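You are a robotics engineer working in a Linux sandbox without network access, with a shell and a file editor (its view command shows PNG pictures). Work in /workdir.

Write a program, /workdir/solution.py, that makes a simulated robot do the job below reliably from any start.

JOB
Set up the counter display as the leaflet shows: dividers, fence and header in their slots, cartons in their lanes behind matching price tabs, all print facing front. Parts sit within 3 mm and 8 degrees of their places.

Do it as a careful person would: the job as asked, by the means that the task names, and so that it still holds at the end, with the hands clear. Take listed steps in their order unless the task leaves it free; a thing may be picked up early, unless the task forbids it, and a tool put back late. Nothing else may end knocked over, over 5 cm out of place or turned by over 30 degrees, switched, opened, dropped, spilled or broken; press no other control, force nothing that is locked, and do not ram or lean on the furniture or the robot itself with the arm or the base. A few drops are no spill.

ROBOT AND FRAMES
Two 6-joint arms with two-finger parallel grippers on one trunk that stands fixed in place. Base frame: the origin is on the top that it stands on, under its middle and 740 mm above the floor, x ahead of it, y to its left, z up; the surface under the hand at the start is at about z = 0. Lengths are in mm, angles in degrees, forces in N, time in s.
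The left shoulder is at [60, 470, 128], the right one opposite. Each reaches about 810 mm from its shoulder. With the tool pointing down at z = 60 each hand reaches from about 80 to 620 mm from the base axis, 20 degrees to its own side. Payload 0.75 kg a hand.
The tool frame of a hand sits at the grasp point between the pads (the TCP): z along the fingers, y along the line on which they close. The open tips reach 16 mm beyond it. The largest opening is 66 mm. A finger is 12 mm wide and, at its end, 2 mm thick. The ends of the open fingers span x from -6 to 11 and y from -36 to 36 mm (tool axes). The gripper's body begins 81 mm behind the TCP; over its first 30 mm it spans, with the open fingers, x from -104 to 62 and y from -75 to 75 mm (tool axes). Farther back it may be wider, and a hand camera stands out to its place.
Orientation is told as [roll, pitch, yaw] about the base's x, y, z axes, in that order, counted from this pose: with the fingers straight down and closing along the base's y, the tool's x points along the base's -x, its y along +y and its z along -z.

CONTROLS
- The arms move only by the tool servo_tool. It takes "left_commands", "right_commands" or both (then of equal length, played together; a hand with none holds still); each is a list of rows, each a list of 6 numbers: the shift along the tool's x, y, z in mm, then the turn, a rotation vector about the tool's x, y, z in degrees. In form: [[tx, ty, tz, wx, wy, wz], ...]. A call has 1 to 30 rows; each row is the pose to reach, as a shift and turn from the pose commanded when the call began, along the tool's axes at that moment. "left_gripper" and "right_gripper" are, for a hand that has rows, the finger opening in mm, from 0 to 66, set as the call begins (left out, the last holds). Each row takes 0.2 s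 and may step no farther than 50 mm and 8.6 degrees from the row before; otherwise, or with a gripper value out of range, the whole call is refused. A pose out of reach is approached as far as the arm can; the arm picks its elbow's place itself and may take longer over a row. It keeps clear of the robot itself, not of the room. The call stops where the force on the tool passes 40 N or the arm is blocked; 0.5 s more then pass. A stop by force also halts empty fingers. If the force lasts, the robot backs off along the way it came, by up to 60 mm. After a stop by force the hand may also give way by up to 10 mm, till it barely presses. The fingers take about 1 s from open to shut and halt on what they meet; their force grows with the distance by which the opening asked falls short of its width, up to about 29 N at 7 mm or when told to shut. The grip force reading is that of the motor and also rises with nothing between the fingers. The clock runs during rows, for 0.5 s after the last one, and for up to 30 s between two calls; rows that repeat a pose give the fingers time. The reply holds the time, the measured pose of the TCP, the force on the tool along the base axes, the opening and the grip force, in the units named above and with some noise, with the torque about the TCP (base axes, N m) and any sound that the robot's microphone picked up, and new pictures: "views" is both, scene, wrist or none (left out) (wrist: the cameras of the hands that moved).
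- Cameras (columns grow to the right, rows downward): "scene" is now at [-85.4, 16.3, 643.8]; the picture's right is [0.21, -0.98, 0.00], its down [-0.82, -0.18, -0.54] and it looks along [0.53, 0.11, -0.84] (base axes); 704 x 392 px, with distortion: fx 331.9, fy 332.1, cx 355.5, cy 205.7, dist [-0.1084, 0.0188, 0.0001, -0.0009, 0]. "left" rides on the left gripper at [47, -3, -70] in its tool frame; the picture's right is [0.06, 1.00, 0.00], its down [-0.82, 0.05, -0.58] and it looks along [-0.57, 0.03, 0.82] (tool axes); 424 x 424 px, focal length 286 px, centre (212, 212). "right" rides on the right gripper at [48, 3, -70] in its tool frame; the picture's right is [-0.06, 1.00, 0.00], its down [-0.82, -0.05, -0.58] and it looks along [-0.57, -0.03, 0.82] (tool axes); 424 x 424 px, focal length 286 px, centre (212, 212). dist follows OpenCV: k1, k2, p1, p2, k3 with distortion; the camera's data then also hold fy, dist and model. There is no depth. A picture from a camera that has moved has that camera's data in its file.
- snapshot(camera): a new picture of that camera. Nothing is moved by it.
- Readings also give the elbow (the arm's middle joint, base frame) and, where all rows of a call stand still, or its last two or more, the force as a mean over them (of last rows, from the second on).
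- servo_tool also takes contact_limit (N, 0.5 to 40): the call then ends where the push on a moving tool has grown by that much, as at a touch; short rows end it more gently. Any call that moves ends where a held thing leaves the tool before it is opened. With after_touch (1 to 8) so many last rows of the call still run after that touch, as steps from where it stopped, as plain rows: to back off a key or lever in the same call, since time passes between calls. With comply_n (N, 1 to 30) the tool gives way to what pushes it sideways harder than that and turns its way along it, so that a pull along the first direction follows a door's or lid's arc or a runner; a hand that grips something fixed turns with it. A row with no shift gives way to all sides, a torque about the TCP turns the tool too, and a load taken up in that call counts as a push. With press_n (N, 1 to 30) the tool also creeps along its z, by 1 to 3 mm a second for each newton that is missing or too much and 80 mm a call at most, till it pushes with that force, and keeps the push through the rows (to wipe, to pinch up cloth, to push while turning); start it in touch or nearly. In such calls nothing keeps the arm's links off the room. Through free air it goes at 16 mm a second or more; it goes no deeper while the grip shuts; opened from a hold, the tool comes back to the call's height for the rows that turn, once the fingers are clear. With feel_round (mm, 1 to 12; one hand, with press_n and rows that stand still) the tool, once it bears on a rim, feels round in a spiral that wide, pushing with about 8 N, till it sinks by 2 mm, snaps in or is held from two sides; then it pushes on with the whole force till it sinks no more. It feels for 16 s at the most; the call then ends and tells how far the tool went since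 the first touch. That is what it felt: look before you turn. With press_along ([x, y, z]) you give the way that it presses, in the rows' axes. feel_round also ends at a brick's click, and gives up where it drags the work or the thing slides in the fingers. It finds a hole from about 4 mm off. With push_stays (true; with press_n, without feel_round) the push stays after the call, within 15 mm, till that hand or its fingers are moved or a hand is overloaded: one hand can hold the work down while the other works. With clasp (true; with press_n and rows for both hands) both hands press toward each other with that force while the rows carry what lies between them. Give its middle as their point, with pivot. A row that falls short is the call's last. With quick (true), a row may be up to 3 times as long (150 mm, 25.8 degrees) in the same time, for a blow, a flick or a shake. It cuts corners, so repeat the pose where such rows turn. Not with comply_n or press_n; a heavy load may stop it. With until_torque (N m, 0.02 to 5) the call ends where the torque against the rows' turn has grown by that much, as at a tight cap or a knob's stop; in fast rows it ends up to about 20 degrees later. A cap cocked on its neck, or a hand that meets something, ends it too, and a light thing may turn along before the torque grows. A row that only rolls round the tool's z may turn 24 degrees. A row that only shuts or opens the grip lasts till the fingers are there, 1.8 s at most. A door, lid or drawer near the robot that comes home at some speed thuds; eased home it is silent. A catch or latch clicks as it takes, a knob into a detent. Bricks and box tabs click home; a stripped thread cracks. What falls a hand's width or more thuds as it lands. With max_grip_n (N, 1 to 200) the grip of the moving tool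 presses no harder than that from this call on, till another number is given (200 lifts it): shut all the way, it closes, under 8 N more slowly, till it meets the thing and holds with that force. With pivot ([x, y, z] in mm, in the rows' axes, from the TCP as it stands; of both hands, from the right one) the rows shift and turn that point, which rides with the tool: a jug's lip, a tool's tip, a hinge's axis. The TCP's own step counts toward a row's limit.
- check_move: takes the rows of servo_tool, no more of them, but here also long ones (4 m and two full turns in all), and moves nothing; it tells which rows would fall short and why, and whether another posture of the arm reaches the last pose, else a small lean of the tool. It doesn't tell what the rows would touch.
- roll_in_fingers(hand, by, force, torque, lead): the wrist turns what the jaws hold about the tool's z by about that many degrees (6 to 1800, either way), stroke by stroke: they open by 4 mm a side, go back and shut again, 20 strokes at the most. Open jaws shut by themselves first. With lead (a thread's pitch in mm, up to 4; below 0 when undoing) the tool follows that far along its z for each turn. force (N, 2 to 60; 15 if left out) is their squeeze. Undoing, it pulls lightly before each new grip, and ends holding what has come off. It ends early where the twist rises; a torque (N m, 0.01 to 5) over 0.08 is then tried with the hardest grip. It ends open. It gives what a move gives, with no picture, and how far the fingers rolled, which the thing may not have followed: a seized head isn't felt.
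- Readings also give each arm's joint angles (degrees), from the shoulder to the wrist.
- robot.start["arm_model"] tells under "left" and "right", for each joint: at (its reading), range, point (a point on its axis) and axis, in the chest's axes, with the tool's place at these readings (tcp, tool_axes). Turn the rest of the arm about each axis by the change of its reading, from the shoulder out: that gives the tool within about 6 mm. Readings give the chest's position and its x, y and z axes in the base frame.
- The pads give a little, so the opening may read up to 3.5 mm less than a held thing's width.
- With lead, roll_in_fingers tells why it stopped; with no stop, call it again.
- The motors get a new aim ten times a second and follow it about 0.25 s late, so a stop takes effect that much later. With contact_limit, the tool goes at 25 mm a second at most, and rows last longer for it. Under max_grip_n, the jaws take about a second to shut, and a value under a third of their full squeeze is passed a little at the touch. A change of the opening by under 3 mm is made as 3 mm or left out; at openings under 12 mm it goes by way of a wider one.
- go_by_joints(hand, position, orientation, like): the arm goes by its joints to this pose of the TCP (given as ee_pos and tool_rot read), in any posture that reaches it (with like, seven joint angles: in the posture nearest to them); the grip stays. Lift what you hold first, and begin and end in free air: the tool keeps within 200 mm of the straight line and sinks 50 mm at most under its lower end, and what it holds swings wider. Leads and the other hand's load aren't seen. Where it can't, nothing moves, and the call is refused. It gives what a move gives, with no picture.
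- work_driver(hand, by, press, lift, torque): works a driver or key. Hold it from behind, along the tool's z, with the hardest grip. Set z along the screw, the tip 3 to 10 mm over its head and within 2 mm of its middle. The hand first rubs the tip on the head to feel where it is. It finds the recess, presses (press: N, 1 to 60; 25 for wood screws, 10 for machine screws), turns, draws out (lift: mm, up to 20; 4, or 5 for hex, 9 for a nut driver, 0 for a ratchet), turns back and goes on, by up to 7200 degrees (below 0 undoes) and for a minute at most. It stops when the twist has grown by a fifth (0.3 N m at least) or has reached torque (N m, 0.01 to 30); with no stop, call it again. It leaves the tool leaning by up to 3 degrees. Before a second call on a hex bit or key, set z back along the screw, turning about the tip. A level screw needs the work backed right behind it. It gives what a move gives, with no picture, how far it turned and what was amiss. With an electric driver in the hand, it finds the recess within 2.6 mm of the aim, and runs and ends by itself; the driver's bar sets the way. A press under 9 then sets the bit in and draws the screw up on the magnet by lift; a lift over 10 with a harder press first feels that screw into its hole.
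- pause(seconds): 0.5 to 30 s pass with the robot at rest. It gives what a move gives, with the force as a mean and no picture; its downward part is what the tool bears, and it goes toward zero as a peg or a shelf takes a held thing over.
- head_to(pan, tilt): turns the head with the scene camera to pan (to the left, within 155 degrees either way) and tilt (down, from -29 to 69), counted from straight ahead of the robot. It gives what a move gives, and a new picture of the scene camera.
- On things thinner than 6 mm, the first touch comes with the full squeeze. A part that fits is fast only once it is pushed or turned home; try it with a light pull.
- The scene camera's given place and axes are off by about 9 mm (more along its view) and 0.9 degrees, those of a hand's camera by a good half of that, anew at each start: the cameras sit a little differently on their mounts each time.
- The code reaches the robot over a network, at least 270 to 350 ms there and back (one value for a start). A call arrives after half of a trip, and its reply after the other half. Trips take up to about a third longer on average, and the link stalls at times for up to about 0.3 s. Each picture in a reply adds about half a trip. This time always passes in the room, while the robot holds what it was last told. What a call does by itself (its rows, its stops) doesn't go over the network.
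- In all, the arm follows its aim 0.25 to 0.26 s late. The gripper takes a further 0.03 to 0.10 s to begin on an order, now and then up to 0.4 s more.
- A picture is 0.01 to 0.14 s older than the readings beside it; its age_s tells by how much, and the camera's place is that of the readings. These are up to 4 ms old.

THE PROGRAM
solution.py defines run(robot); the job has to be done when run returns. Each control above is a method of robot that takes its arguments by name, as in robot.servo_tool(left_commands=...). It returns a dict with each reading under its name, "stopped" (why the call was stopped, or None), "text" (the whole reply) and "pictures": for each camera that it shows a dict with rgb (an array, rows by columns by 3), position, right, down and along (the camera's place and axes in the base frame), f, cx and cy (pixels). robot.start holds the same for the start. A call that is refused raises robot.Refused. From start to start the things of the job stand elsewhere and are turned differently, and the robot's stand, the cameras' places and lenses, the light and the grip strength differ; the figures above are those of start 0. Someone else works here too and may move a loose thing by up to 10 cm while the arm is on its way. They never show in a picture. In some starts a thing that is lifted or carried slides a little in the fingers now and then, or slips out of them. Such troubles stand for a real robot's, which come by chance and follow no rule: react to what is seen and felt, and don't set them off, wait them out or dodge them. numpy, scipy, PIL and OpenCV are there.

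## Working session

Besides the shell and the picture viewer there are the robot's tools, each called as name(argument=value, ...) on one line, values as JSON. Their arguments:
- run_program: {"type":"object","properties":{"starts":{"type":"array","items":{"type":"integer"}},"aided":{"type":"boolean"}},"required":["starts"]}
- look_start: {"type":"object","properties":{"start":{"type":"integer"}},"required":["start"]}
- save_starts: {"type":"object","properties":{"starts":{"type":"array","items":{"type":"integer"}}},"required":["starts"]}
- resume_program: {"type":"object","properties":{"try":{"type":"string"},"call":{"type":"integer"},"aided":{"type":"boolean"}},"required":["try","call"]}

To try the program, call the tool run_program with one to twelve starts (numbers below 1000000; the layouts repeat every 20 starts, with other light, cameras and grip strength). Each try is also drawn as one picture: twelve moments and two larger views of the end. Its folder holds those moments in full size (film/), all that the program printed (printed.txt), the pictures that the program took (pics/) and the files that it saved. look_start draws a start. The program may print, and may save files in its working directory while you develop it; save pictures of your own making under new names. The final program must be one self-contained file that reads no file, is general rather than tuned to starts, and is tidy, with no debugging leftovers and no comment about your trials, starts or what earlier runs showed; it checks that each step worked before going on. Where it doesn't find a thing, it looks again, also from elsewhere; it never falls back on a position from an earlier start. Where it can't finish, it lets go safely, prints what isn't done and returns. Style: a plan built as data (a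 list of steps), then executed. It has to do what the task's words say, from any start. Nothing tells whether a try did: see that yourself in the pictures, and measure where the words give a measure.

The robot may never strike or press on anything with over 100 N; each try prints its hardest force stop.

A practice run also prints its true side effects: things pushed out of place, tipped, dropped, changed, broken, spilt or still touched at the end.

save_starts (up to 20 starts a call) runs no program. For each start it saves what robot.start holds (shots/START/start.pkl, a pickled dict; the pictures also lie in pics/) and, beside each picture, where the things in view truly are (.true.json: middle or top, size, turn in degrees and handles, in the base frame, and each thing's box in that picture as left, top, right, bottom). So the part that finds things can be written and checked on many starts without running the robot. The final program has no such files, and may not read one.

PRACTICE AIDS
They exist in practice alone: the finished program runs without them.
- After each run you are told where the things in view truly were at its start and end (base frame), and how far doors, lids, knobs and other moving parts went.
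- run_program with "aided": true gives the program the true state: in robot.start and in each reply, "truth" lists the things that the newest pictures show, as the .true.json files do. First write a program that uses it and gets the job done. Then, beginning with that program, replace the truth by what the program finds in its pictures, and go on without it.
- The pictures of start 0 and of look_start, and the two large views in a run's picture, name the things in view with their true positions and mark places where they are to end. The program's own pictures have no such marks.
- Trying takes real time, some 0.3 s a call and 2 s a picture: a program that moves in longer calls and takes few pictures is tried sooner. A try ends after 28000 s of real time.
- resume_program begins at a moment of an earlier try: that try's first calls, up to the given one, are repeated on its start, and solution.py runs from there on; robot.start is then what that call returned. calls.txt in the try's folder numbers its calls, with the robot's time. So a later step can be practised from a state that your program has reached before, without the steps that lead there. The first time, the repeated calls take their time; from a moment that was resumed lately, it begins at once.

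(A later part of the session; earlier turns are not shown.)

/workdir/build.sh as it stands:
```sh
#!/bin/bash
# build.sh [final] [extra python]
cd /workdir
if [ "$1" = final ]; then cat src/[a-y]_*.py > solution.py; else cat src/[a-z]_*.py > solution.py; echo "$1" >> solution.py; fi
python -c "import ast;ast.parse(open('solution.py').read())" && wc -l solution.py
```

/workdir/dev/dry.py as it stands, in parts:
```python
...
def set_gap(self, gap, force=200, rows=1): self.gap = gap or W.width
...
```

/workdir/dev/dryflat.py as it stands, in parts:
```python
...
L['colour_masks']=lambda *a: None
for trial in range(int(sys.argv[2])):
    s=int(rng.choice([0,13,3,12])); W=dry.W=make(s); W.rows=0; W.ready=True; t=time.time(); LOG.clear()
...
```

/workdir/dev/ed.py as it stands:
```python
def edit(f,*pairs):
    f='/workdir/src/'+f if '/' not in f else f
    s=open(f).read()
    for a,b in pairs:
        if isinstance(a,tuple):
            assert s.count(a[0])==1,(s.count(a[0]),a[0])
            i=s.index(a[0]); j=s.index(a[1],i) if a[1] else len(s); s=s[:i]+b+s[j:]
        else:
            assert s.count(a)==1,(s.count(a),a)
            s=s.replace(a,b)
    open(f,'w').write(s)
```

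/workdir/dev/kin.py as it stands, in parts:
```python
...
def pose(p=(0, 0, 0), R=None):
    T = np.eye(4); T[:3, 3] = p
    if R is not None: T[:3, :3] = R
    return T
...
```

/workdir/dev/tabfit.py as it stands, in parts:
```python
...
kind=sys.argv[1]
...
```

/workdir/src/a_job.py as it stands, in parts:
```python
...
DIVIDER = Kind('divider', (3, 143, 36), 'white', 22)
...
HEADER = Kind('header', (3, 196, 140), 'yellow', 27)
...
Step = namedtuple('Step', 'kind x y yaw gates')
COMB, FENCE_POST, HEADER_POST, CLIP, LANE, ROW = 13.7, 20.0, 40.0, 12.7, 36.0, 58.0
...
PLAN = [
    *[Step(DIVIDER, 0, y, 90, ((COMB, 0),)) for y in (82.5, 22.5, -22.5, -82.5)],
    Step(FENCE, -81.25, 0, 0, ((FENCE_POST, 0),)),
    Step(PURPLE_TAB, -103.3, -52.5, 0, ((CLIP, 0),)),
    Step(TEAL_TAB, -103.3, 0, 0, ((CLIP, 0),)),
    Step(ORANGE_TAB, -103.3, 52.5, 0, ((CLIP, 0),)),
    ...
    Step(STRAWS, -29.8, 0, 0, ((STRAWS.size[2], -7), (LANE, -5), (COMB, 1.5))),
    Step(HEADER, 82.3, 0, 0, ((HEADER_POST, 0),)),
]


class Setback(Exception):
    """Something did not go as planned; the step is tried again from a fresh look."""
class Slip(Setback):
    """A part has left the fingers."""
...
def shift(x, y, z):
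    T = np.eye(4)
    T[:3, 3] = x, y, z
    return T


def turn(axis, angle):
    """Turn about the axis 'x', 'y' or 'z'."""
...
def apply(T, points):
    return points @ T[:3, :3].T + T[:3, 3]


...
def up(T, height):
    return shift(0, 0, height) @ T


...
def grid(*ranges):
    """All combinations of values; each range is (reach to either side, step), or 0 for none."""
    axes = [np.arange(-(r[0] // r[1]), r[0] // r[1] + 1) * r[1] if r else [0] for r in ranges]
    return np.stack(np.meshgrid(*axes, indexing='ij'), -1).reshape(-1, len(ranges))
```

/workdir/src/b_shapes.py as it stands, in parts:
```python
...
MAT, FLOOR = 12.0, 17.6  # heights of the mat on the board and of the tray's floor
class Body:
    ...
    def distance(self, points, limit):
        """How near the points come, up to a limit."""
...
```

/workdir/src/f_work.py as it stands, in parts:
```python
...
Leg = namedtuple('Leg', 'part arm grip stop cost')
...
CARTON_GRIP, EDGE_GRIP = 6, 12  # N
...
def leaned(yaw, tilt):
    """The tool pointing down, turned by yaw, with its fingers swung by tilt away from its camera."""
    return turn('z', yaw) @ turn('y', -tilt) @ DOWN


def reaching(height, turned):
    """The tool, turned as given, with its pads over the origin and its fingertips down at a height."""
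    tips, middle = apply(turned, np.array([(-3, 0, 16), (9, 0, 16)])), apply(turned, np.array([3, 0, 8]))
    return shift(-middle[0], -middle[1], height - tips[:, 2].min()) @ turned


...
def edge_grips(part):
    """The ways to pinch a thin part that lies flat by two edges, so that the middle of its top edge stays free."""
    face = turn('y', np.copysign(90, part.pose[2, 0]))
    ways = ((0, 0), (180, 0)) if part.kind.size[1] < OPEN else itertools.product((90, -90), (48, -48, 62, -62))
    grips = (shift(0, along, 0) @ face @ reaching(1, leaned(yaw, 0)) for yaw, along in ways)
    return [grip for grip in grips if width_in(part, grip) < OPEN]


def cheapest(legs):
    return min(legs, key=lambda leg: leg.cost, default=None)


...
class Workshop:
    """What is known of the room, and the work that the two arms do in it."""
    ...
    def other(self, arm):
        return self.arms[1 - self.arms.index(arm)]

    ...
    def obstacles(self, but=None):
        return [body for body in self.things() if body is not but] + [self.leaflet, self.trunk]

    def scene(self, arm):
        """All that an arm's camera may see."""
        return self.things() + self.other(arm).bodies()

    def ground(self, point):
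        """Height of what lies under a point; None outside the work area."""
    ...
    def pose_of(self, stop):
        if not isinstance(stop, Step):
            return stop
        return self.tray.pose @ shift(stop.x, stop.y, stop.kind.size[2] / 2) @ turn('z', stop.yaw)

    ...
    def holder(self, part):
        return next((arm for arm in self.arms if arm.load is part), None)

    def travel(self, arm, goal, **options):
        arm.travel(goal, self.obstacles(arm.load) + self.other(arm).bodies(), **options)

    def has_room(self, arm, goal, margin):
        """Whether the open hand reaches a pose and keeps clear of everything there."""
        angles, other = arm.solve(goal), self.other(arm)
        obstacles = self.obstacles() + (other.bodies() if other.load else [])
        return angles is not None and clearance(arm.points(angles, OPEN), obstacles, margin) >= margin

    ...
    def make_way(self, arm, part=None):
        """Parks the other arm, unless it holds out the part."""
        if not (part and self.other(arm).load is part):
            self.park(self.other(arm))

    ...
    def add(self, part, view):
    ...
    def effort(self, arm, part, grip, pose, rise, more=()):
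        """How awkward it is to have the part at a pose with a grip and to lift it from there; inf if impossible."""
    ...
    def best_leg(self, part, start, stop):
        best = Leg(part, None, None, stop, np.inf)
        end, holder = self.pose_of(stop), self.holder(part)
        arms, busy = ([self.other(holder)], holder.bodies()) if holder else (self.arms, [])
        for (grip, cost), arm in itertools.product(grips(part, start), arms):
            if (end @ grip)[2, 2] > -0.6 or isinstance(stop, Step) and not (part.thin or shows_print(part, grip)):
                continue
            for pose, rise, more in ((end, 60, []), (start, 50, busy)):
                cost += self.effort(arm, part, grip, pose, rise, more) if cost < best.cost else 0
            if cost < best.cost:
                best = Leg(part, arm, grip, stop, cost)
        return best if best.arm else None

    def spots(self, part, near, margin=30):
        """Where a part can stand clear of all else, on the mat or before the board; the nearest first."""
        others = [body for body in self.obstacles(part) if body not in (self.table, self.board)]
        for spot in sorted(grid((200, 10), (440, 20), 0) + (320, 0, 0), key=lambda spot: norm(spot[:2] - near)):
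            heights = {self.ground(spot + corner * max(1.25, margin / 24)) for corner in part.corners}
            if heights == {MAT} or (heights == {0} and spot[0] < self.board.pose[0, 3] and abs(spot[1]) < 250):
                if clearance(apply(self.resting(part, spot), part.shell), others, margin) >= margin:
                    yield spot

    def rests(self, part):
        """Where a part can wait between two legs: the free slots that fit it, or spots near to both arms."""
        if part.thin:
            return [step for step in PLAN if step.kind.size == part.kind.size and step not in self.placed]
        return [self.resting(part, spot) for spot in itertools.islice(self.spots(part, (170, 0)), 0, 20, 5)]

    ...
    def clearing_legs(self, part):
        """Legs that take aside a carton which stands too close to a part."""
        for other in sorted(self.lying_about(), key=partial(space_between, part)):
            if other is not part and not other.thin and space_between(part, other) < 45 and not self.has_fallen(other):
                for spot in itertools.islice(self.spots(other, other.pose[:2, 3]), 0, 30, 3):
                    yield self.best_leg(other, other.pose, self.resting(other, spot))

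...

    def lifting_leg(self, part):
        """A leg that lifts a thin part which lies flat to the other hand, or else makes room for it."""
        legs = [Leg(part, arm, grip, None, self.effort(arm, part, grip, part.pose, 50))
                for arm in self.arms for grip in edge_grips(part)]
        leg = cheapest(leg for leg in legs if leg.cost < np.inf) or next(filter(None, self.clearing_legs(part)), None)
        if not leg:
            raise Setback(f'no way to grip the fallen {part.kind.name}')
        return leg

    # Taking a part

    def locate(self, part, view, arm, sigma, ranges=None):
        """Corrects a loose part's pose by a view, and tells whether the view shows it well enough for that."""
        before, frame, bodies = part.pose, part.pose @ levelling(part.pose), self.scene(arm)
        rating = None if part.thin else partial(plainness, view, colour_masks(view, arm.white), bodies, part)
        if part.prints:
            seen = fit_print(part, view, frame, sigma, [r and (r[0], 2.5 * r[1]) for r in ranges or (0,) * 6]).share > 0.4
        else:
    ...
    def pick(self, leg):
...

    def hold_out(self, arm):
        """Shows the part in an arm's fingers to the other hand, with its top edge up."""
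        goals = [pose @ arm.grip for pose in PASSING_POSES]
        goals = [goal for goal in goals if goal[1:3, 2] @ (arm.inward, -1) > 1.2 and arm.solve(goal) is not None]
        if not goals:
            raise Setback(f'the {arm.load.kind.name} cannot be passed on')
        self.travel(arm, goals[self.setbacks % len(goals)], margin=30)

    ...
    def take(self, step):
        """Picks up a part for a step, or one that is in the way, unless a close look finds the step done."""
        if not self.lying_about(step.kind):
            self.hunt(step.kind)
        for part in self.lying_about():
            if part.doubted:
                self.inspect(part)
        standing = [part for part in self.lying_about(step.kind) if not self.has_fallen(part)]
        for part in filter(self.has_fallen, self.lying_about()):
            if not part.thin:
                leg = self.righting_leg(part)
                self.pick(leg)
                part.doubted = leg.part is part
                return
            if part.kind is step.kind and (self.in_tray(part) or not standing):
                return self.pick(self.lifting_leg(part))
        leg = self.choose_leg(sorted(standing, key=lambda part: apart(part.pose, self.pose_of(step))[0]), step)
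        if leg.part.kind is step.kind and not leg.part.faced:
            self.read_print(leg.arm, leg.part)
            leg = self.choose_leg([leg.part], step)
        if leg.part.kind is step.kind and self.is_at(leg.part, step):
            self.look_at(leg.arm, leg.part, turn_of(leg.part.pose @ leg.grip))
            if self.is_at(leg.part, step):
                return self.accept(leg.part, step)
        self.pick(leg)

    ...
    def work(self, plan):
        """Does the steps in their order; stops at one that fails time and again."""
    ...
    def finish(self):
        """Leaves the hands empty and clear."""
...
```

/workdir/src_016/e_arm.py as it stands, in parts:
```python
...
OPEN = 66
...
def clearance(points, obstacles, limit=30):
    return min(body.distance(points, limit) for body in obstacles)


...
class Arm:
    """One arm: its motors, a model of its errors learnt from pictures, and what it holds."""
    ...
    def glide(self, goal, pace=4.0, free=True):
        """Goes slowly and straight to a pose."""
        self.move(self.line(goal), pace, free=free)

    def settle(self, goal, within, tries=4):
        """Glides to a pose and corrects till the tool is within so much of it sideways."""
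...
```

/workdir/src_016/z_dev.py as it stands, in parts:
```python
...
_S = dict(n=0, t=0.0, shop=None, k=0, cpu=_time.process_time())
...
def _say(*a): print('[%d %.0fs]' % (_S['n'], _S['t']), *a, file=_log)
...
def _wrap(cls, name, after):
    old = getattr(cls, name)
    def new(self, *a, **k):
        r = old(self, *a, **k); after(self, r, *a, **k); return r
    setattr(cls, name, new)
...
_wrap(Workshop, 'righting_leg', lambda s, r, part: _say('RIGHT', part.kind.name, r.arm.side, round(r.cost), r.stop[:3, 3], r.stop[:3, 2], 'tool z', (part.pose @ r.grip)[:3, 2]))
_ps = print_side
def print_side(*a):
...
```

```bash
cd /workdir/dev && python - <<'EOF'
from ed import edit
edit('a_job.py',
("""    Step(HEADER, 82.3, 0, 0, ((HEADER_POST, 0),)),
]
""","""    Step(HEADER, 82.3, 0, 0, ((HEADER_POST, 0),)),
]
SPARE_SLOT = PLAN[0]._replace(y=52.5)  # where a divider can wait for the other arm
"""))
edit('f_work.py',
("""        end, holder = self.pose_of(stop), self.holder(part)
""","""        end, holder = self.pose_of(stop), start is part.pose and self.holder(part)
"""),
("""            return [step for step in PLAN if step.kind.size == part.kind.size and step not in self.placed]""",
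 """            return [step for step in PLAN + [SPARE_SLOT] if step.kind.size == part.kind.size and step not in self.placed]"""),
("""        others = [body for body in self.obstacles(part) if body not in (self.table, self.board)]
        for spot in sorted(grid((200""","""        others = self.neighbours(part)
        for spot in sorted(grid((200"""),
("""    def scene(self, arm):""","""    def neighbours(self, part):
        return [body for body in self.obstacles(part) if body not in (self.table, self.board)]

    def scene(self, arm):"""),
("""                for spot in itertools.islice(self.spots(other, other.pose[:2, 3]), 0, 30, 3):
""","""                spots = (spot for spot in self.spots(other, other.pose[:2, 3]) if part.distance(spot[None], 110) == 110)
                for spot in itertools.islice(spots, 0, 30, 3):
"""),
(("    def lifting_leg(","    # Taking a part"),'''    def pinching_leg(self, part, pose):
        """A leg that takes a thin part, lying flat at a pose, by its edges and to the other hand."""
        legs = (Leg(part, arm, grip, None, self.effort(arm, part, grip, pose, 50))
                for arm in self.arms for grip in edge_grips(part))
        return cheapest(leg for leg in legs if leg.cost < np.inf)

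    def slides(self, part):
        """Ways to draw a thin part that lies flat to where it can be pinched: arm, pose of its shut fingers, shift."""
        others, points = self.neighbours(part), apply(part.pose, part.shell)
        least = clearance(points, others, 0) - 0.7
        for way in sorted(grid((80, 8), (80, 8), 0), key=norm):
            if (all(clearance(points + share * way, others, 0) > least for share in np.linspace(0.1, 1, 7))
                    and all(self.pinching_leg(part, shift(*share * way) @ part.pose) for share in (1, 0.7))):
                for tilt, yaw, arm in itertools.product((0, 20, -20), (0, 90, -90), self.arms):
                    tool = shift(*part.pose[:3, 3]) @ reaching(6, leaned(yaw, tilt))
                    if all(self.has_room(arm, shift(*share * way) @ tool, 3, 0) for share in (0, 0.5, 1)):
                        yield arm, tool, way

'''),
("""    def has_room(self, arm, goal, margin):
        \"\"\"Whether the open hand reaches""","""    def has_room(self, arm, goal, margin, gap=OPEN):
        \"\"\"Whether the hand reaches"""),
("clearance(arm.points(angles, OPEN), obstacles, margin)","clearance(arm.points(angles, gap), obstacles, margin)"),
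("""    def hold_out(self, arm):""",'''    def slide(self, part, arm, tool, way):
        """Draws a part along the ground under the shut fingertips."""
        self.make_way(arm)
        arm.set_gap(0, CARTON_GRIP)
        self.travel(arm, up(tool, 25))
        arm.settle(tool, 1.5)
        part.doubted = True
        arm.glide(up(tool, -10), 1, free=False)
        arm.glide(shift(*way) @ up(tool, -10), 2, free=False)
        arm.glide(up(arm.tool(), 35), free=False)
        part.pose = shift(*way) @ part.pose

    def lift(self, part):
        """Pinches a thin part that lies flat; where there is no room for that, moves it or a neighbour aside."""
        leg = self.pinching_leg(part, part.pose)
        way = None if leg else next(self.slides(part), None)
        if way:
            return self.slide(part, *way)
        leg = leg or next(filter(None, self.clearing_legs(part)), None)
        if not leg:
            raise Setback(f'no way to grip the fallen {part.kind.name}')
        self.pick(leg)

    def hold_out(self, arm):'''),
("return self.pick(self.lifting_leg(part))","return self.lift(part)"))
EOF
sed -i "s/^for trial in/wrap(Workshop,'slide',lambda w,p,a,t,way: (print(' | slide',a.side[0],way[:2],end=''),setattr(w,'width',0)))\nfor trial in/" dryflat.py
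(timeout 500 python dryflat.py 1 14 > /tmp/a1.txt 2>&1 &) ; timeout 500 python dryflat.py 2 14 > /tmp/a2.txt 2>&1; sleep 20; cat /tmp/a1.txt /tmp/a2.txt | sed 's/\( ! [^!|]*\)\1\+/\1.../' | cut -c1-250
```

```text
L13 purp [-107.   89.    2.] | pur l y-0 t-90 c18 AIR | pur r y90 t-0 c26  -> ok aa 3 1s
L13 oran [-132.   61.   -4.] | ora l y-0 t-90 c15 AIR | ora r y90 t-10 c26  -> ok aa 6 1s
L12 fenc [ -81. -207.   -4.] | fen r y45 t0 c15 AIR | fen l y-90 t-20 c28  -> ok aa 10 1s
L13 fenc [ -71. -251.   -4.] | fen r y45 t-0 c15 AIR | fen l y-90 t-10 c16  -> ok aa 8 1s
L12 purp [-104.  131.   -4.] | slide l [-24  -8] | pur r y-0 t90 c15 AIR | pur l y-90 t-10 c83  | pur r y90 t-0 c24  -> ok aa 7 3s
L0 divi [  14. -106.    2.] | div r y-45 t-0 c15 AIR | div l y-90 t-30 c28  -> ok aa 0 1s
L3 oran [-94. 209.  -4.] | slide l [-32   0] | ora l y-0 t-90 c15 AIR | ora r y90 t-0 c26  -> ok aa 3 2s
L12 divi [  -0. -133.   -4.] | slide r [ 0 -8] | div r y-45 t0 c15 AIR | div l y-90 t-30 c67  | div r y-90 t-0 c4  -> ok aa 0 3s
L13 purp [-106.   45.    2.] | slide l [-32   0] | pur l y-0 t-90 c4 AIR | pur r y90 t-0 c26  -> ok aa 3 2s
L12 fenc [-110. -235.   -4.] | fen r y45 t-0 c18 AIR | fen l y-90 t-20 c19  -> ok aa 11 1s
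L12 teal [-101.  211.   -4.] | slide l [-32   8] | tea l y-0 t90 c15 AIR | tea r y90 t-0 c24  -> ok aa 6 2s
L13 purp [-103.   82.    2.] | pur l y180 t-90 c16 AIR | pur r y90 t-0 c30  -> ok aa 3 2s
L13 purp [-109.  146.   -4.] | slide l [-80 -40] | pur l y-0 t90 c0 AIR | pur r y90 t-0 c24  -> ok aa 6 2s
L0 oran [-77. 194.  -4.] | slide l [-80  16] | ora l y180 t90 c15 AIR | ora r y90 t-10 c22  -> ok aa 7 2s
L12 divi [  14. -131.   -4.] | div r y-45 t-0 c19 AIR | div l y-90 t-30 c57  | div r y-90 t-0 c4  -> ok aa 0 3s
L12 divi [  21. -146.   -4.] | slide r [-8  0] | div r y-45 t0 c15 AIR | div l y90 t20 c51  | div r y-90 t-0 c4  -> ok aa 23 4s
L13 teal [-100.  207.   -4.] | slide l [ 8 16] | tea l y180 t-90 c23 AIR | tea r y90 t-0 c30  -> ok aa 3 2s
L0 fenc [ -86. -207.   -4.] | fen r y45 t-0 c15 AIR | fen l y-90 t-0 c11  -> ok aa 21 2s
L13 divi [ -10. -133.   -4.] | div r y-45 t0 c15 AIR | div l y-90 t10 c62  | div r y-90 t-38 c19  -> ok aa 5 3s
L12 teal [-107.   91.    2.] | tea r y-0 t-90 c19 AIR | tea l y-90 t-20 c38  -> ok aa 3 2s
L0 teal [-101.   46.    2.] ! no way to grip the fallen teal tab... -> FAILED aa 30 14s
L3 divi [  -3. -134.   -4.] | div r y-45 t0 c18 AIR | div l y-90 t-0 c51  | div r y-90 t-10 c8  -> ok aa 11 3s
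L3 fenc [-115. -221.   -4.] | fen r y45 t0 c15 AIR | fen l y-90 t-10 c22  -> ok aa 18 1s
L13 fenc [ -82. -221.   -4.] | fen r y45 t0 c15 AIR | fen l y-90 t-0 c23  -> ok aa 3 1s
L13 fenc [-124. -222.   -4.] | fen r y45 t0 c15 AIR | fen l y-90 t-0 c16  -> ok aa 11 1s
L12 oran [-122.  223.   -4.] | ora l y180 t-90 c15 AIR | ora r y90 t-0 c24  -> ok aa 6 1s
L0 divi [   9. -101.    2.] | div r y-45 t0 c15 AIR | div l y-90 t-20 c49  -> ok aa -2 1s
L13 purp [-106.   78.    2.] | pur l y180 t-90 c15 AIR | pur r y90 t-0 c30  -> ok aa 3 2s
```

```bash
cd /workdir/dev && python - <<'EOF'
from ed import edit
edit('f_work.py',
("""            if (all(clearance(points + share * way, others, 0) > least for share in np.linspace(0.1, 1, 7))
""","""            if (self.ground(part.pose[:3, 3] + 1.2 * way) in (MAT, self.ground(part.pose[:3, 3]))
                    and all(clearance(points + share * way, others, 0) > least for share in np.linspace(0.1, 1, 7))
"""))
edit('z_dev.py',
("_ps = print_side","""_wrap(Workshop, 'inspect', lambda s, r, part: _say('INSPECTED', part.kind.name, part.pose[:3, 3], part.pose[:3, :3].T.round(2).tolist()))
_wrap(Workshop, 'slide', lambda s, r, part, arm, tool, way: _say('SLID', arm.side, way))
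_wrap(Workshop, 'hold_out', lambda s, r, arm: _say('HELD OUT', arm.side, arm.gap))
_wrap(Workshop, 'pick', lambda s, r, leg: _say('PICKED', leg.part.kind.name, leg.arm.side, leg.arm.gap, leg.stop is None))
_ps = print_side"""))
EOF
cat > drop_tail.py <<'EOF'
_send0, _dropped = Arm.send, set()
def _send(self, poses, **o):
    part = self.load
    if part and part.thin and part.kind not in _dropped and _sys._getframe(2).f_code.co_name == 'travel' and len(poses) > 6:
        if part.kind is not DIVIDER or _rng.random() < 0.4 or len(_S['shop'].placed) == 3:
            _dropped.add(part.kind); k = int(len(poses) * _rng.uniform(0.35, 0.65)); sign = _rng.choice([-1, 1])
            _send0(self, poses[:k] + [poses[k - 1] @ turn('x', sign * a) for a in (6, 12)], **o)
            self.load = None; _say('DROP', part.kind.name, part.pose[:3, 3])
            _send0(self, [self.aim] * 3, **{self.side + '_gripper': 30})
            _send0(self, [self.aim @ turn('x', -sign * 6), poses[k - 1], poses[k]]); part.pose = self.tool() @ inv(self.grip)
            raise Slip(part)
    return _send0(self, poses, **o)
Arm.send = _send
TRIES = 8
def _run(robot):
    global _rng
    _rng = np.random.default_rng(int(robot.start['pictures']['scene']['rgb'].sum()))
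    shop = Workshop(robot)
    shop.work(PLAN[:4])
    for step in PLAN[4:8]:
        shop.work([step])
        if any(arm.load for arm in shop.arms): shop.finish()
    shop.finish(); print([PLAN.index(step) for step in shop.placed])
EOF
cd .. && ./build.sh "$(cat dev/drop_tail.py)"
```

```text
2023 solution.py
```

run_program(starts=[180,181,182,183,192,193])

```text
start 180: the program ran to its end; ended at 2223 s after 788 calls; force stops 0; side effects: none; picture: runs/017_start180/film.png
truly, at the start (base frame, mm): lane divider middle [320.0, -165.0, 30.0], turned 0.0 degrees; lane divider middle [320.0, -220.0, 30.0], turned 0.0 degrees; lane divider middle [320.0, -275.0, 30.0], turned 0.0 degrees; lane divider middle [320.0, -330.0, 30.0], turned 0.0 degrees; front fence middle [195.0, -250.0, 30.0], turned -90.0 degrees; header panel middle [441.0, -280.0, 82.0], turned -90.0 degrees; orange price tab middle [190.0, 345.0, 28.0], turned -90.0 degrees; peg carton middle [262.0, 350.0, 41.0], turned -87.0 degrees; peg carton middle [262.0, 262.0, 41.0], turned -92.0 degrees; peg carton middle [262.0, 174.0, 41.0], turned -89.0 degrees; teal price tab middle [190.0, 260.0, 28.0], turned -90.0 degrees; straw carton middle [422.0, 350.0, 60.0], turned -92.0 degrees; straw carton middle [422.0, 262.0, 60.0], turned -89.0 degrees; purple price tab middle [190.0, 175.0, 28.0], turned -90.0 degrees; tea light carton middle [340.0, 350.0, 41.0], turned -89.0 degrees; tea light carton middle [340.0, 262.0, 41.0], turned -87.0 degrees
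truly, at the end (base frame, mm): lane divider middle [295.0, -78.0, 36.0], turned 0.0 degrees; lane divider middle [295.0, 88.0, 36.0], turned 0.0 degrees; lane divider middle [295.0, 27.0, 36.0], turned 0.0 degrees; lane divider middle [295.0, -17.0, 36.0], turned 0.0 degrees; front fence middle [214.0, 5.0, 36.0], turned 90.0 degrees; header panel middle [442.0, -280.0, 82.0], turned -90.0 degrees; orange price tab middle [191.0, 58.0, 34.0], turned -90.0 degrees; peg carton middle [262.0, 350.0, 41.0], turned -87.0 degrees; peg carton middle [262.0, 262.0, 41.0], turned -92.0 degrees; peg carton middle [408.0, 170.0, 41.0], turned -89.0 degrees; teal price tab middle [192.0, 5.0, 34.0], turned -90.0 degrees; straw carton middle [422.0, 350.0, 60.0], turned -92.0 degrees; straw carton middle [422.0, 262.0, 60.0], turned -89.0 degrees; purple price tab middle [192.0, -47.0, 34.0], turned -90.0 degrees; tea light carton middle [340.0, 350.0, 41.0], turned -89.0 degrees; tea light carton middle [340.0, 262.0, 41.0], turned -87.0 degrees
the divider slipped out of the fingers; trying again
the divider did not go all the way down; trying again
the fence slipped out of the fingers; trying again
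the fence slipped out of the fingers; trying again
the purple tab slipped out of the fingers; trying again
the teal tab slipped out of the fingers; trying again
the teal tab is not where it was; trying again
the orange tab slipped out of the fingers; trying again
the orange tab is not where it was; trying again
[0, 1, 2, 3, 4, 5, 6, 7]
cpu 132 real 2092

start 181: the program ran to its end; ended at 3158 s after 1044 calls; force stops 0; side effects: none; picture: runs/017_start181/film.png
truly, at the start (base frame, mm): lane divider middle [370.0, -215.0, 30.0], turned 0.0 degrees; lane divider middle [370.0, -270.0, 30.0], turned 0.0 degrees; lane divider middle [370.0, -325.0, 30.0], turned 0.0 degrees; lane divider middle [370.0, -380.0, 30.0], turned 0.0 degrees; front fence middle [245.0, -300.0, 30.0], turned -90.0 degrees; header panel middle [491.0, -330.0, 82.0], turned -90.0 degrees; orange price tab middle [240.0, 295.0, 28.0], turned -90.0 degrees; peg carton middle [312.0, 300.0, 41.0], turned -87.0 degrees; peg carton middle [312.0, 212.0, 41.0], turned -92.0 degrees; peg carton middle [312.0, 124.0, 41.0], turned -89.0 degrees; teal price tab middle [240.0, 210.0, 28.0], turned -90.0 degrees; straw carton middle [472.0, 300.0, 60.0], turned -92.0 degrees; straw carton middle [472.0, 212.0, 60.0], turned -89.0 degrees; purple price tab middle [240.0, 125.0, 28.0], turned -90.0 degrees; tea light carton middle [390.0, 300.0, 41.0], turned -89.0 degrees; tea light carton middle [390.0, 212.0, 41.0], turned -87.0 degrees
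truly, at the end (base frame, mm): lane divider middle [345.0, 37.0, 36.0], turned 0.0 degrees; lane divider middle [346.0, -23.0, 36.0], turned 0.0 degrees; lane divider middle [346.0, -67.0, 36.0], turned 0.0 degrees; lane divider middle [382.0, -231.0, 21.0], turned 0.0 degrees; front fence middle [264.0, -46.0, 36.0], turned 90.0 degrees; header panel middle [490.0, -330.0, 82.0], turned -90.0 degrees; orange price tab middle [251.0, 148.0, 21.0], turned 39.0 degrees; peg carton middle [312.0, 300.0, 41.0], turned -87.0 degrees; peg carton middle [167.0, 248.0, 29.0], turned -90.0 degrees; peg carton middle [465.0, 129.0, 41.0], turned -90.0 degrees; teal price tab middle [272.0, 103.0, 14.0], turned -92.0 degrees; straw carton middle [472.0, 300.0, 60.0], turned -92.0 degrees; straw carton middle [472.0, 212.0, 60.0], turned -89.0 degrees; purple price tab middle [242.0, -98.0, 34.0], turned -90.0 degrees; tea light carton middle [390.0, 300.0, 41.0], turned -89.0 degrees; tea light carton middle [390.0, 212.0, 41.0], turned -87.0 degrees
the divider slipped out of the fingers; trying again
no way to grip the fallen divider; trying again
no way to grip the fallen divider; trying again
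no way to grip the fallen divider; trying again
no way to grip the fallen divider; trying again
no way to grip the fallen divider; trying again
no way to grip the fallen divider; trying again
no way to grip the fallen divider; trying again
the fence slipped out of the fingers; trying again
the fence is not where it was; trying again
the purple tab slipped out of the fingers; trying again
the teal tab slipped out of the fingers; trying again
the orange tab slipped out of the fingers; trying again
no way to grip the fallen orange tab; trying again
no way to grip the fallen orange tab; trying again
no way to grip the fallen orange tab; trying again
no way to grip the fallen orange tab; trying again
no way to grip the fallen orange tab; trying again
[0, 1, 2, 4, 5]
cpu 233 real 2471

start 182: the program ran to its end; ended at 2605 s after 898 calls; force stops 0; side effects: none; picture: runs/017_start182/film.png
truly, at the start (base frame, mm): lane divider middle [370.0, -215.0, 30.0], turned 0.0 degrees; lane divider middle [370.0, -270.0, 30.0], turned 0.0 degrees; lane divider middle [370.0, -325.0, 30.0], turned 0.0 degrees; lane divider middle [370.0, -380.0, 30.0], turned 0.0 degrees; front fence middle [245.0, -300.0, 30.0], turned -90.0 degrees; header panel middle [491.0, -330.0, 82.0], turned -90.0 degrees; orange price tab middle [240.0, 295.0, 28.0], turned -90.0 degrees; peg carton middle [312.0, 300.0, 41.0], turned -87.0 degrees; peg carton middle [312.0, 212.0, 41.0], turned -92.0 degrees; peg carton middle [312.0, 124.0, 41.0], turned -89.0 degrees; teal price tab middle [240.0, 210.0, 28.0], turned -90.0 degrees; straw carton middle [472.0, 300.0, 60.0], turned -92.0 degrees; straw carton middle [472.0, 212.0, 60.0], turned -89.0 degrees;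 purple price tab middle [240.0, 125.0, 28.0], turned -90.0 degrees; tea light carton middle [390.0, 300.0, 41.0], turned -89.0 degrees; tea light carton middle [390.0, 212.0, 41.0], turned -87.0 degrees
truly, at the end (base frame, mm): lane divider middle [345.0, 37.0, 36.0], turned 0.0 degrees; lane divider middle [381.0, -231.0, 21.0], turned 0.0 degrees; lane divider middle [346.0, -22.0, 36.0], turned 0.0 degrees; lane divider middle [346.0, -67.0, 36.0], turned 0.0 degrees; front fence middle [264.0, -45.0, 36.0], turned 90.0 degrees; header panel middle [494.0, -330.0, 82.0], turned -90.0 degrees; orange price tab middle [242.0, 7.0, 34.0], turned -90.0 degrees; peg carton middle [312.0, 300.0, 41.0], turned -87.0 degrees; peg carton middle [312.0, 212.0, 41.0], turned -92.0 degrees; peg carton middle [466.0, 132.0, 41.0], turned -90.0 degrees; teal price tab middle [242.0, -45.0, 34.0], turned 90.0 degrees; straw carton middle [472.0, 300.0, 60.0], turned -92.0 degrees; straw carton middle [472.0, 212.0, 60.0], turned -89.0 degrees; purple price tab middle [242.0, -97.0, 34.0], turned -90.0 degrees; tea light carton middle [390.0, 300.0, 41.0], turned -89.0 degrees; tea light carton middle [390.0, 212.0, 41.0], turned -87.0 degrees
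the divider slipped out of the fingers; trying again
no way to grip the fallen divider; trying again
no way to grip the fallen divider; trying again
no way to grip the fallen divider; trying again
no way to grip the fallen divider; trying again
no way to grip the fallen divider; trying again
no way to grip the fallen divider; trying again
no way to grip the fallen divider; trying again
no way to grip the fallen divider; trying again
the fence slipped out of the fingers; trying again
the purple tab slipped out of the fingers; trying again
the teal tab slipped out of the fingers; trying again
no way to grip the fallen teal tab; trying again
no way to grip the fallen teal tab; trying again
the teal tab could not be made out in its place; trying again
the teal tab is not where it was; trying again
the orange tab slipped out of the fingers; trying again
the orange tab slipped out of the fingers; trying again
[0, 1, 2, 4, 5, 6, 7]
cpu 193 real 2240

start 183: the program ran to its end; ended at 2227 s after 773 calls; force stops 0; side effects: none; picture: runs/017_start183/film.png
truly, at the start (base frame, mm): lane divider middle [370.0, -215.0, 30.0], turned 0.0 degrees; lane divider middle [370.0, -270.0, 30.0], turned 0.0 degrees; lane divider middle [370.0, -325.0, 30.0], turned 0.0 degrees; lane divider middle [370.0, -380.0, 30.0], turned 0.0 degrees; front fence middle [245.0, -300.0, 30.0], turned -90.0 degrees; header panel middle [491.0, -330.0, 82.0], turned -90.0 degrees; orange price tab middle [240.0, 295.0, 28.0], turned -90.0 degrees; peg carton middle [312.0, 300.0, 41.0], turned -87.0 degrees; peg carton middle [312.0, 212.0, 41.0], turned -92.0 degrees; peg carton middle [292.0, 121.0, 41.0], turned 124.0 degrees; teal price tab middle [240.0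, 210.0, 28.0], turned -90.0 degrees; straw carton middle [472.0, 300.0, 60.0], turned -92.0 degrees; straw carton middle [472.0, 212.0, 60.0], turned -89.0 degrees; purple price tab middle [240.0, 125.0, 28.0], turned -90.0 degrees; tea light carton middle [390.0, 300.0, 41.0], turned -89.0 degrees; tea light carton middle [390.0, 212.0, 41.0], turned -87.0 degrees
truly, at the end (base frame, mm): lane divider middle [345.0, 37.0, 36.0], turned 0.0 degrees; lane divider middle [346.0, -22.0, 36.0], turned 0.0 degrees; lane divider middle [346.0, -68.0, 36.0], turned 0.0 degrees; lane divider middle [378.0, -360.0, 20.0], turned 0.0 degrees; front fence middle [265.0, -45.0, 36.0], turned 90.0 degrees; header panel middle [492.0, -331.0, 82.0], turned -90.0 degrees; orange price tab middle [242.0, 7.0, 34.0], turned -90.0 degrees; peg carton middle [312.0, 300.0, 41.0], turned -87.0 degrees; peg carton middle [312.0, 212.0, 41.0], turned -92.0 degrees; peg carton middle [300.0, 111.0, 41.0], turned 135.0 degrees; teal price tab middle [216.0, 1.0, 16.0], turned 39.0 degrees; straw carton middle [472.0, 300.0, 60.0], turned -92.0 degrees; straw carton middle [472.0, 212.0, 60.0], turned -89.0 degrees; purple price tab middle [243.0, -97.0, 34.0], turned -90.0 degrees; tea light carton middle [390.0, 300.0, 41.0], turned -89.0 degrees; tea light carton middle [390.0, 212.0, 41.0], turned -87.0 degrees
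the divider slipped out of the fingers; trying again
the right hand met something on its way down; trying again
the right arm stopped: right hand out of reach, approached as far as the arm can
the right hand met something on its way down; trying again
the right arm stopped: right hand out of reach, approached as far as the arm can
the right hand met something on its way down; trying again
the right arm stopped: right hand out of reach, approached as far as the arm can
the right hand met something on its way down; trying again
the right arm stopped: right hand out of reach, approached as far as the arm can
the right hand met something on its way down; trying again
the right arm stopped: right hand out of reach, approached as far as the arm can
the fence slipped out of the fingers; trying again
the purple tab slipped out of the fingers; trying again
the teal tab slipped out of the fingers; trying again
the fingers did not close on the teal tab; trying again
the teal tab is not where it was; trying again
the teal tab is not where it was; trying again
the teal tab is not where it was; trying again
the teal tab is not where it was; trying again
the teal tab is not where it was; trying again
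the teal tab is not where it was; trying again
the orange tab slipped out of the fingers; trying again
the orange tab is off its place; trying again
[0, 1, 2, 4, 5, 7]
cpu 144 real 2022

start 192: the program ran to its end; ended at 2778 s after 969 calls; force stops 0; side effects: none; picture: runs/017_start192/film.png
truly, at the start (base frame, mm): lane divider middle [370.0, -265.0, 30.0], turned 0.0 degrees; lane divider middle [370.0, -320.0, 30.0], turned 0.0 degrees; lane divider middle [370.0, -375.0, 30.0], turned 0.0 degrees; lane divider middle [370.0, -430.0, 30.0], turned 0.0 degrees; front fence middle [245.0, -350.0, 30.0], turned -90.0 degrees; header panel middle [493.0, -380.0, 82.0], turned -90.0 degrees; orange price tab middle [240.0, 245.0, 28.0], turned -90.0 degrees; peg carton middle [318.0, 259.0, 41.0], turned 95.0 degrees; peg carton middle [307.0, 176.0, 41.0], turned 10.0 degrees; peg carton middle [312.0, 74.0, 41.0], turned -89.0 degrees; teal price tab middle [240.0, 160.0, 28.0], turned -90.0 degrees; straw carton middle [472.0, 250.0, 60.0], turned -92.0 degrees; straw carton middle [472.0, 162.0, 60.0], turned -89.0 degrees; purple price tab middle [240.0, 75.0, 28.0], turned -90.0 degrees; tea light carton middle [390.0, 250.0, 41.0], turned -89.0 degrees; tea light carton middle [390.0, 162.0, 41.0], turned -87.0 degrees
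truly, at the end (base frame, mm): lane divider middle [345.0, -12.0, 36.0], turned 180.0 degrees; lane divider middle [345.0, -72.0, 36.0], turned 0.0 degrees; lane divider middle [345.0, -117.0, 36.0], turned 0.0 degrees; lane divider middle [346.0, -178.0, 36.0], turned 0.0 degrees; front fence middle [264.0, -95.0, 36.0], turned -90.0 degrees; header panel middle [495.0, -380.0, 82.0], turned -90.0 degrees; orange price tab middle [243.0, -42.0, 34.0], turned -90.0 degrees; peg carton middle [318.0, 259.0, 41.0], turned 95.0 degrees; peg carton middle [150.0, 224.0, 29.0], turned 90.0 degrees; peg carton middle [312.0, 74.0, 41.0], turned -89.0 degrees; teal price tab middle [242.0, -95.0, 34.0], turned -90.0 degrees; straw carton middle [472.0, 250.0, 60.0], turned -92.0 degrees; straw carton middle [472.0, 162.0, 60.0], turned -89.0 degrees; purple price tab middle [272.0, 81.0, 14.0], turned 73.0 degrees; tea light carton middle [390.0, 250.0, 41.0], turned -89.0 degrees; tea light carton middle [390.0, 162.0, 41.0], turned -87.0 degrees
the divider slipped out of the fingers; trying again
the fence slipped out of the fingers; trying again
the purple tab slipped out of the fingers; trying again
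the teal tab slipped out of the fingers; trying again
the teal tab is not where it was; trying again
the orange tab slipped out of the fingers; trying again
[0, 1, 2, 3, 4, 6, 7]
cpu 151 real 2242

start 193: the program ran to its end; ended at 1895 s after 700 calls; force stops 0; side effects: none; picture: runs/017_start193/film.png
truly, at the start (base frame, mm): lane divider middle [370.0, -165.0, 30.0], turned 0.0 degrees; lane divider middle [370.0, -220.0, 30.0], turned 0.0 degrees; lane divider middle [370.0, -275.0, 30.0], turned 0.0 degrees; lane divider middle [370.0, -330.0, 30.0], turned 0.0 degrees; front fence middle [245.0, -250.0, 30.0], turned -90.0 degrees; header panel middle [493.0, -280.0, 82.0], turned -90.0 degrees; orange price tab middle [240.0, 345.0, 28.0], turned -90.0 degrees; peg carton middle [312.0, 350.0, 41.0], turned -87.0 degrees; peg carton middle [312.0, 262.0, 41.0], turned -92.0 degrees; peg carton middle [312.0, 174.0, 41.0], turned -89.0 degrees; teal price tab middle [240.0, 260.0, 28.0], turned -90.0 degrees; straw carton middle [472.0, 350.0, 60.0], turned -92.0 degrees; straw carton middle [472.0, 262.0, 60.0], turned -89.0 degrees; purple price tab middle [240.0, 175.0, 28.0], turned -90.0 degrees; tea light carton middle [382.0, 365.0, 41.0], turned 93.0 degrees; tea light carton middle [390.0, 262.0, 41.0], turned -87.0 degrees
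truly, at the end (base frame, mm): lane divider middle [345.0, 87.0, 36.0], turned 0.0 degrees; lane divider middle [345.0, 27.0, 36.0], turned 0.0 degrees; lane divider middle [346.0, -17.0, 36.0], turned 0.0 degrees; lane divider middle [345.0, -78.0, 36.0], turned 180.0 degrees; front fence middle [264.0, 4.0, 36.0], turned 90.0 degrees; header panel middle [492.0, -280.0, 82.0], turned -90.0 degrees; orange price tab middle [242.0, 57.0, 34.0], turned -90.0 degrees; peg carton middle [312.0, 350.0, 41.0], turned -87.0 degrees; peg carton middle [312.0, 262.0, 41.0], turned -92.0 degrees; peg carton middle [172.0, 178.0, 29.0], turned -90.0 degrees; teal price tab middle [294.0, 118.0, 18.0], turned -68.0 degrees; straw carton middle [472.0, 350.0, 60.0], turned -92.0 degrees; straw carton middle [472.0, 262.0, 60.0], turned -89.0 degrees; purple price tab middle [242.0, -48.0, 34.0], turned -90.0 degrees; tea light carton middle [382.0, 365.0, 41.0], turned 93.0 degrees; tea light carton middle [390.0, 262.0, 41.0], turned -87.0 degrees
the divider slipped out of the fingers; trying again
the fence slipped out of the fingers; trying again
no clear way for the right arm; trying again
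the purple tab slipped out of the fingers; trying again
the teal tab slipped out of the fingers; trying again
the orange tab slipped out of the fingers; trying again
[0, 1, 2, 3, 4, 5, 7]
cpu 103 real 1697
```

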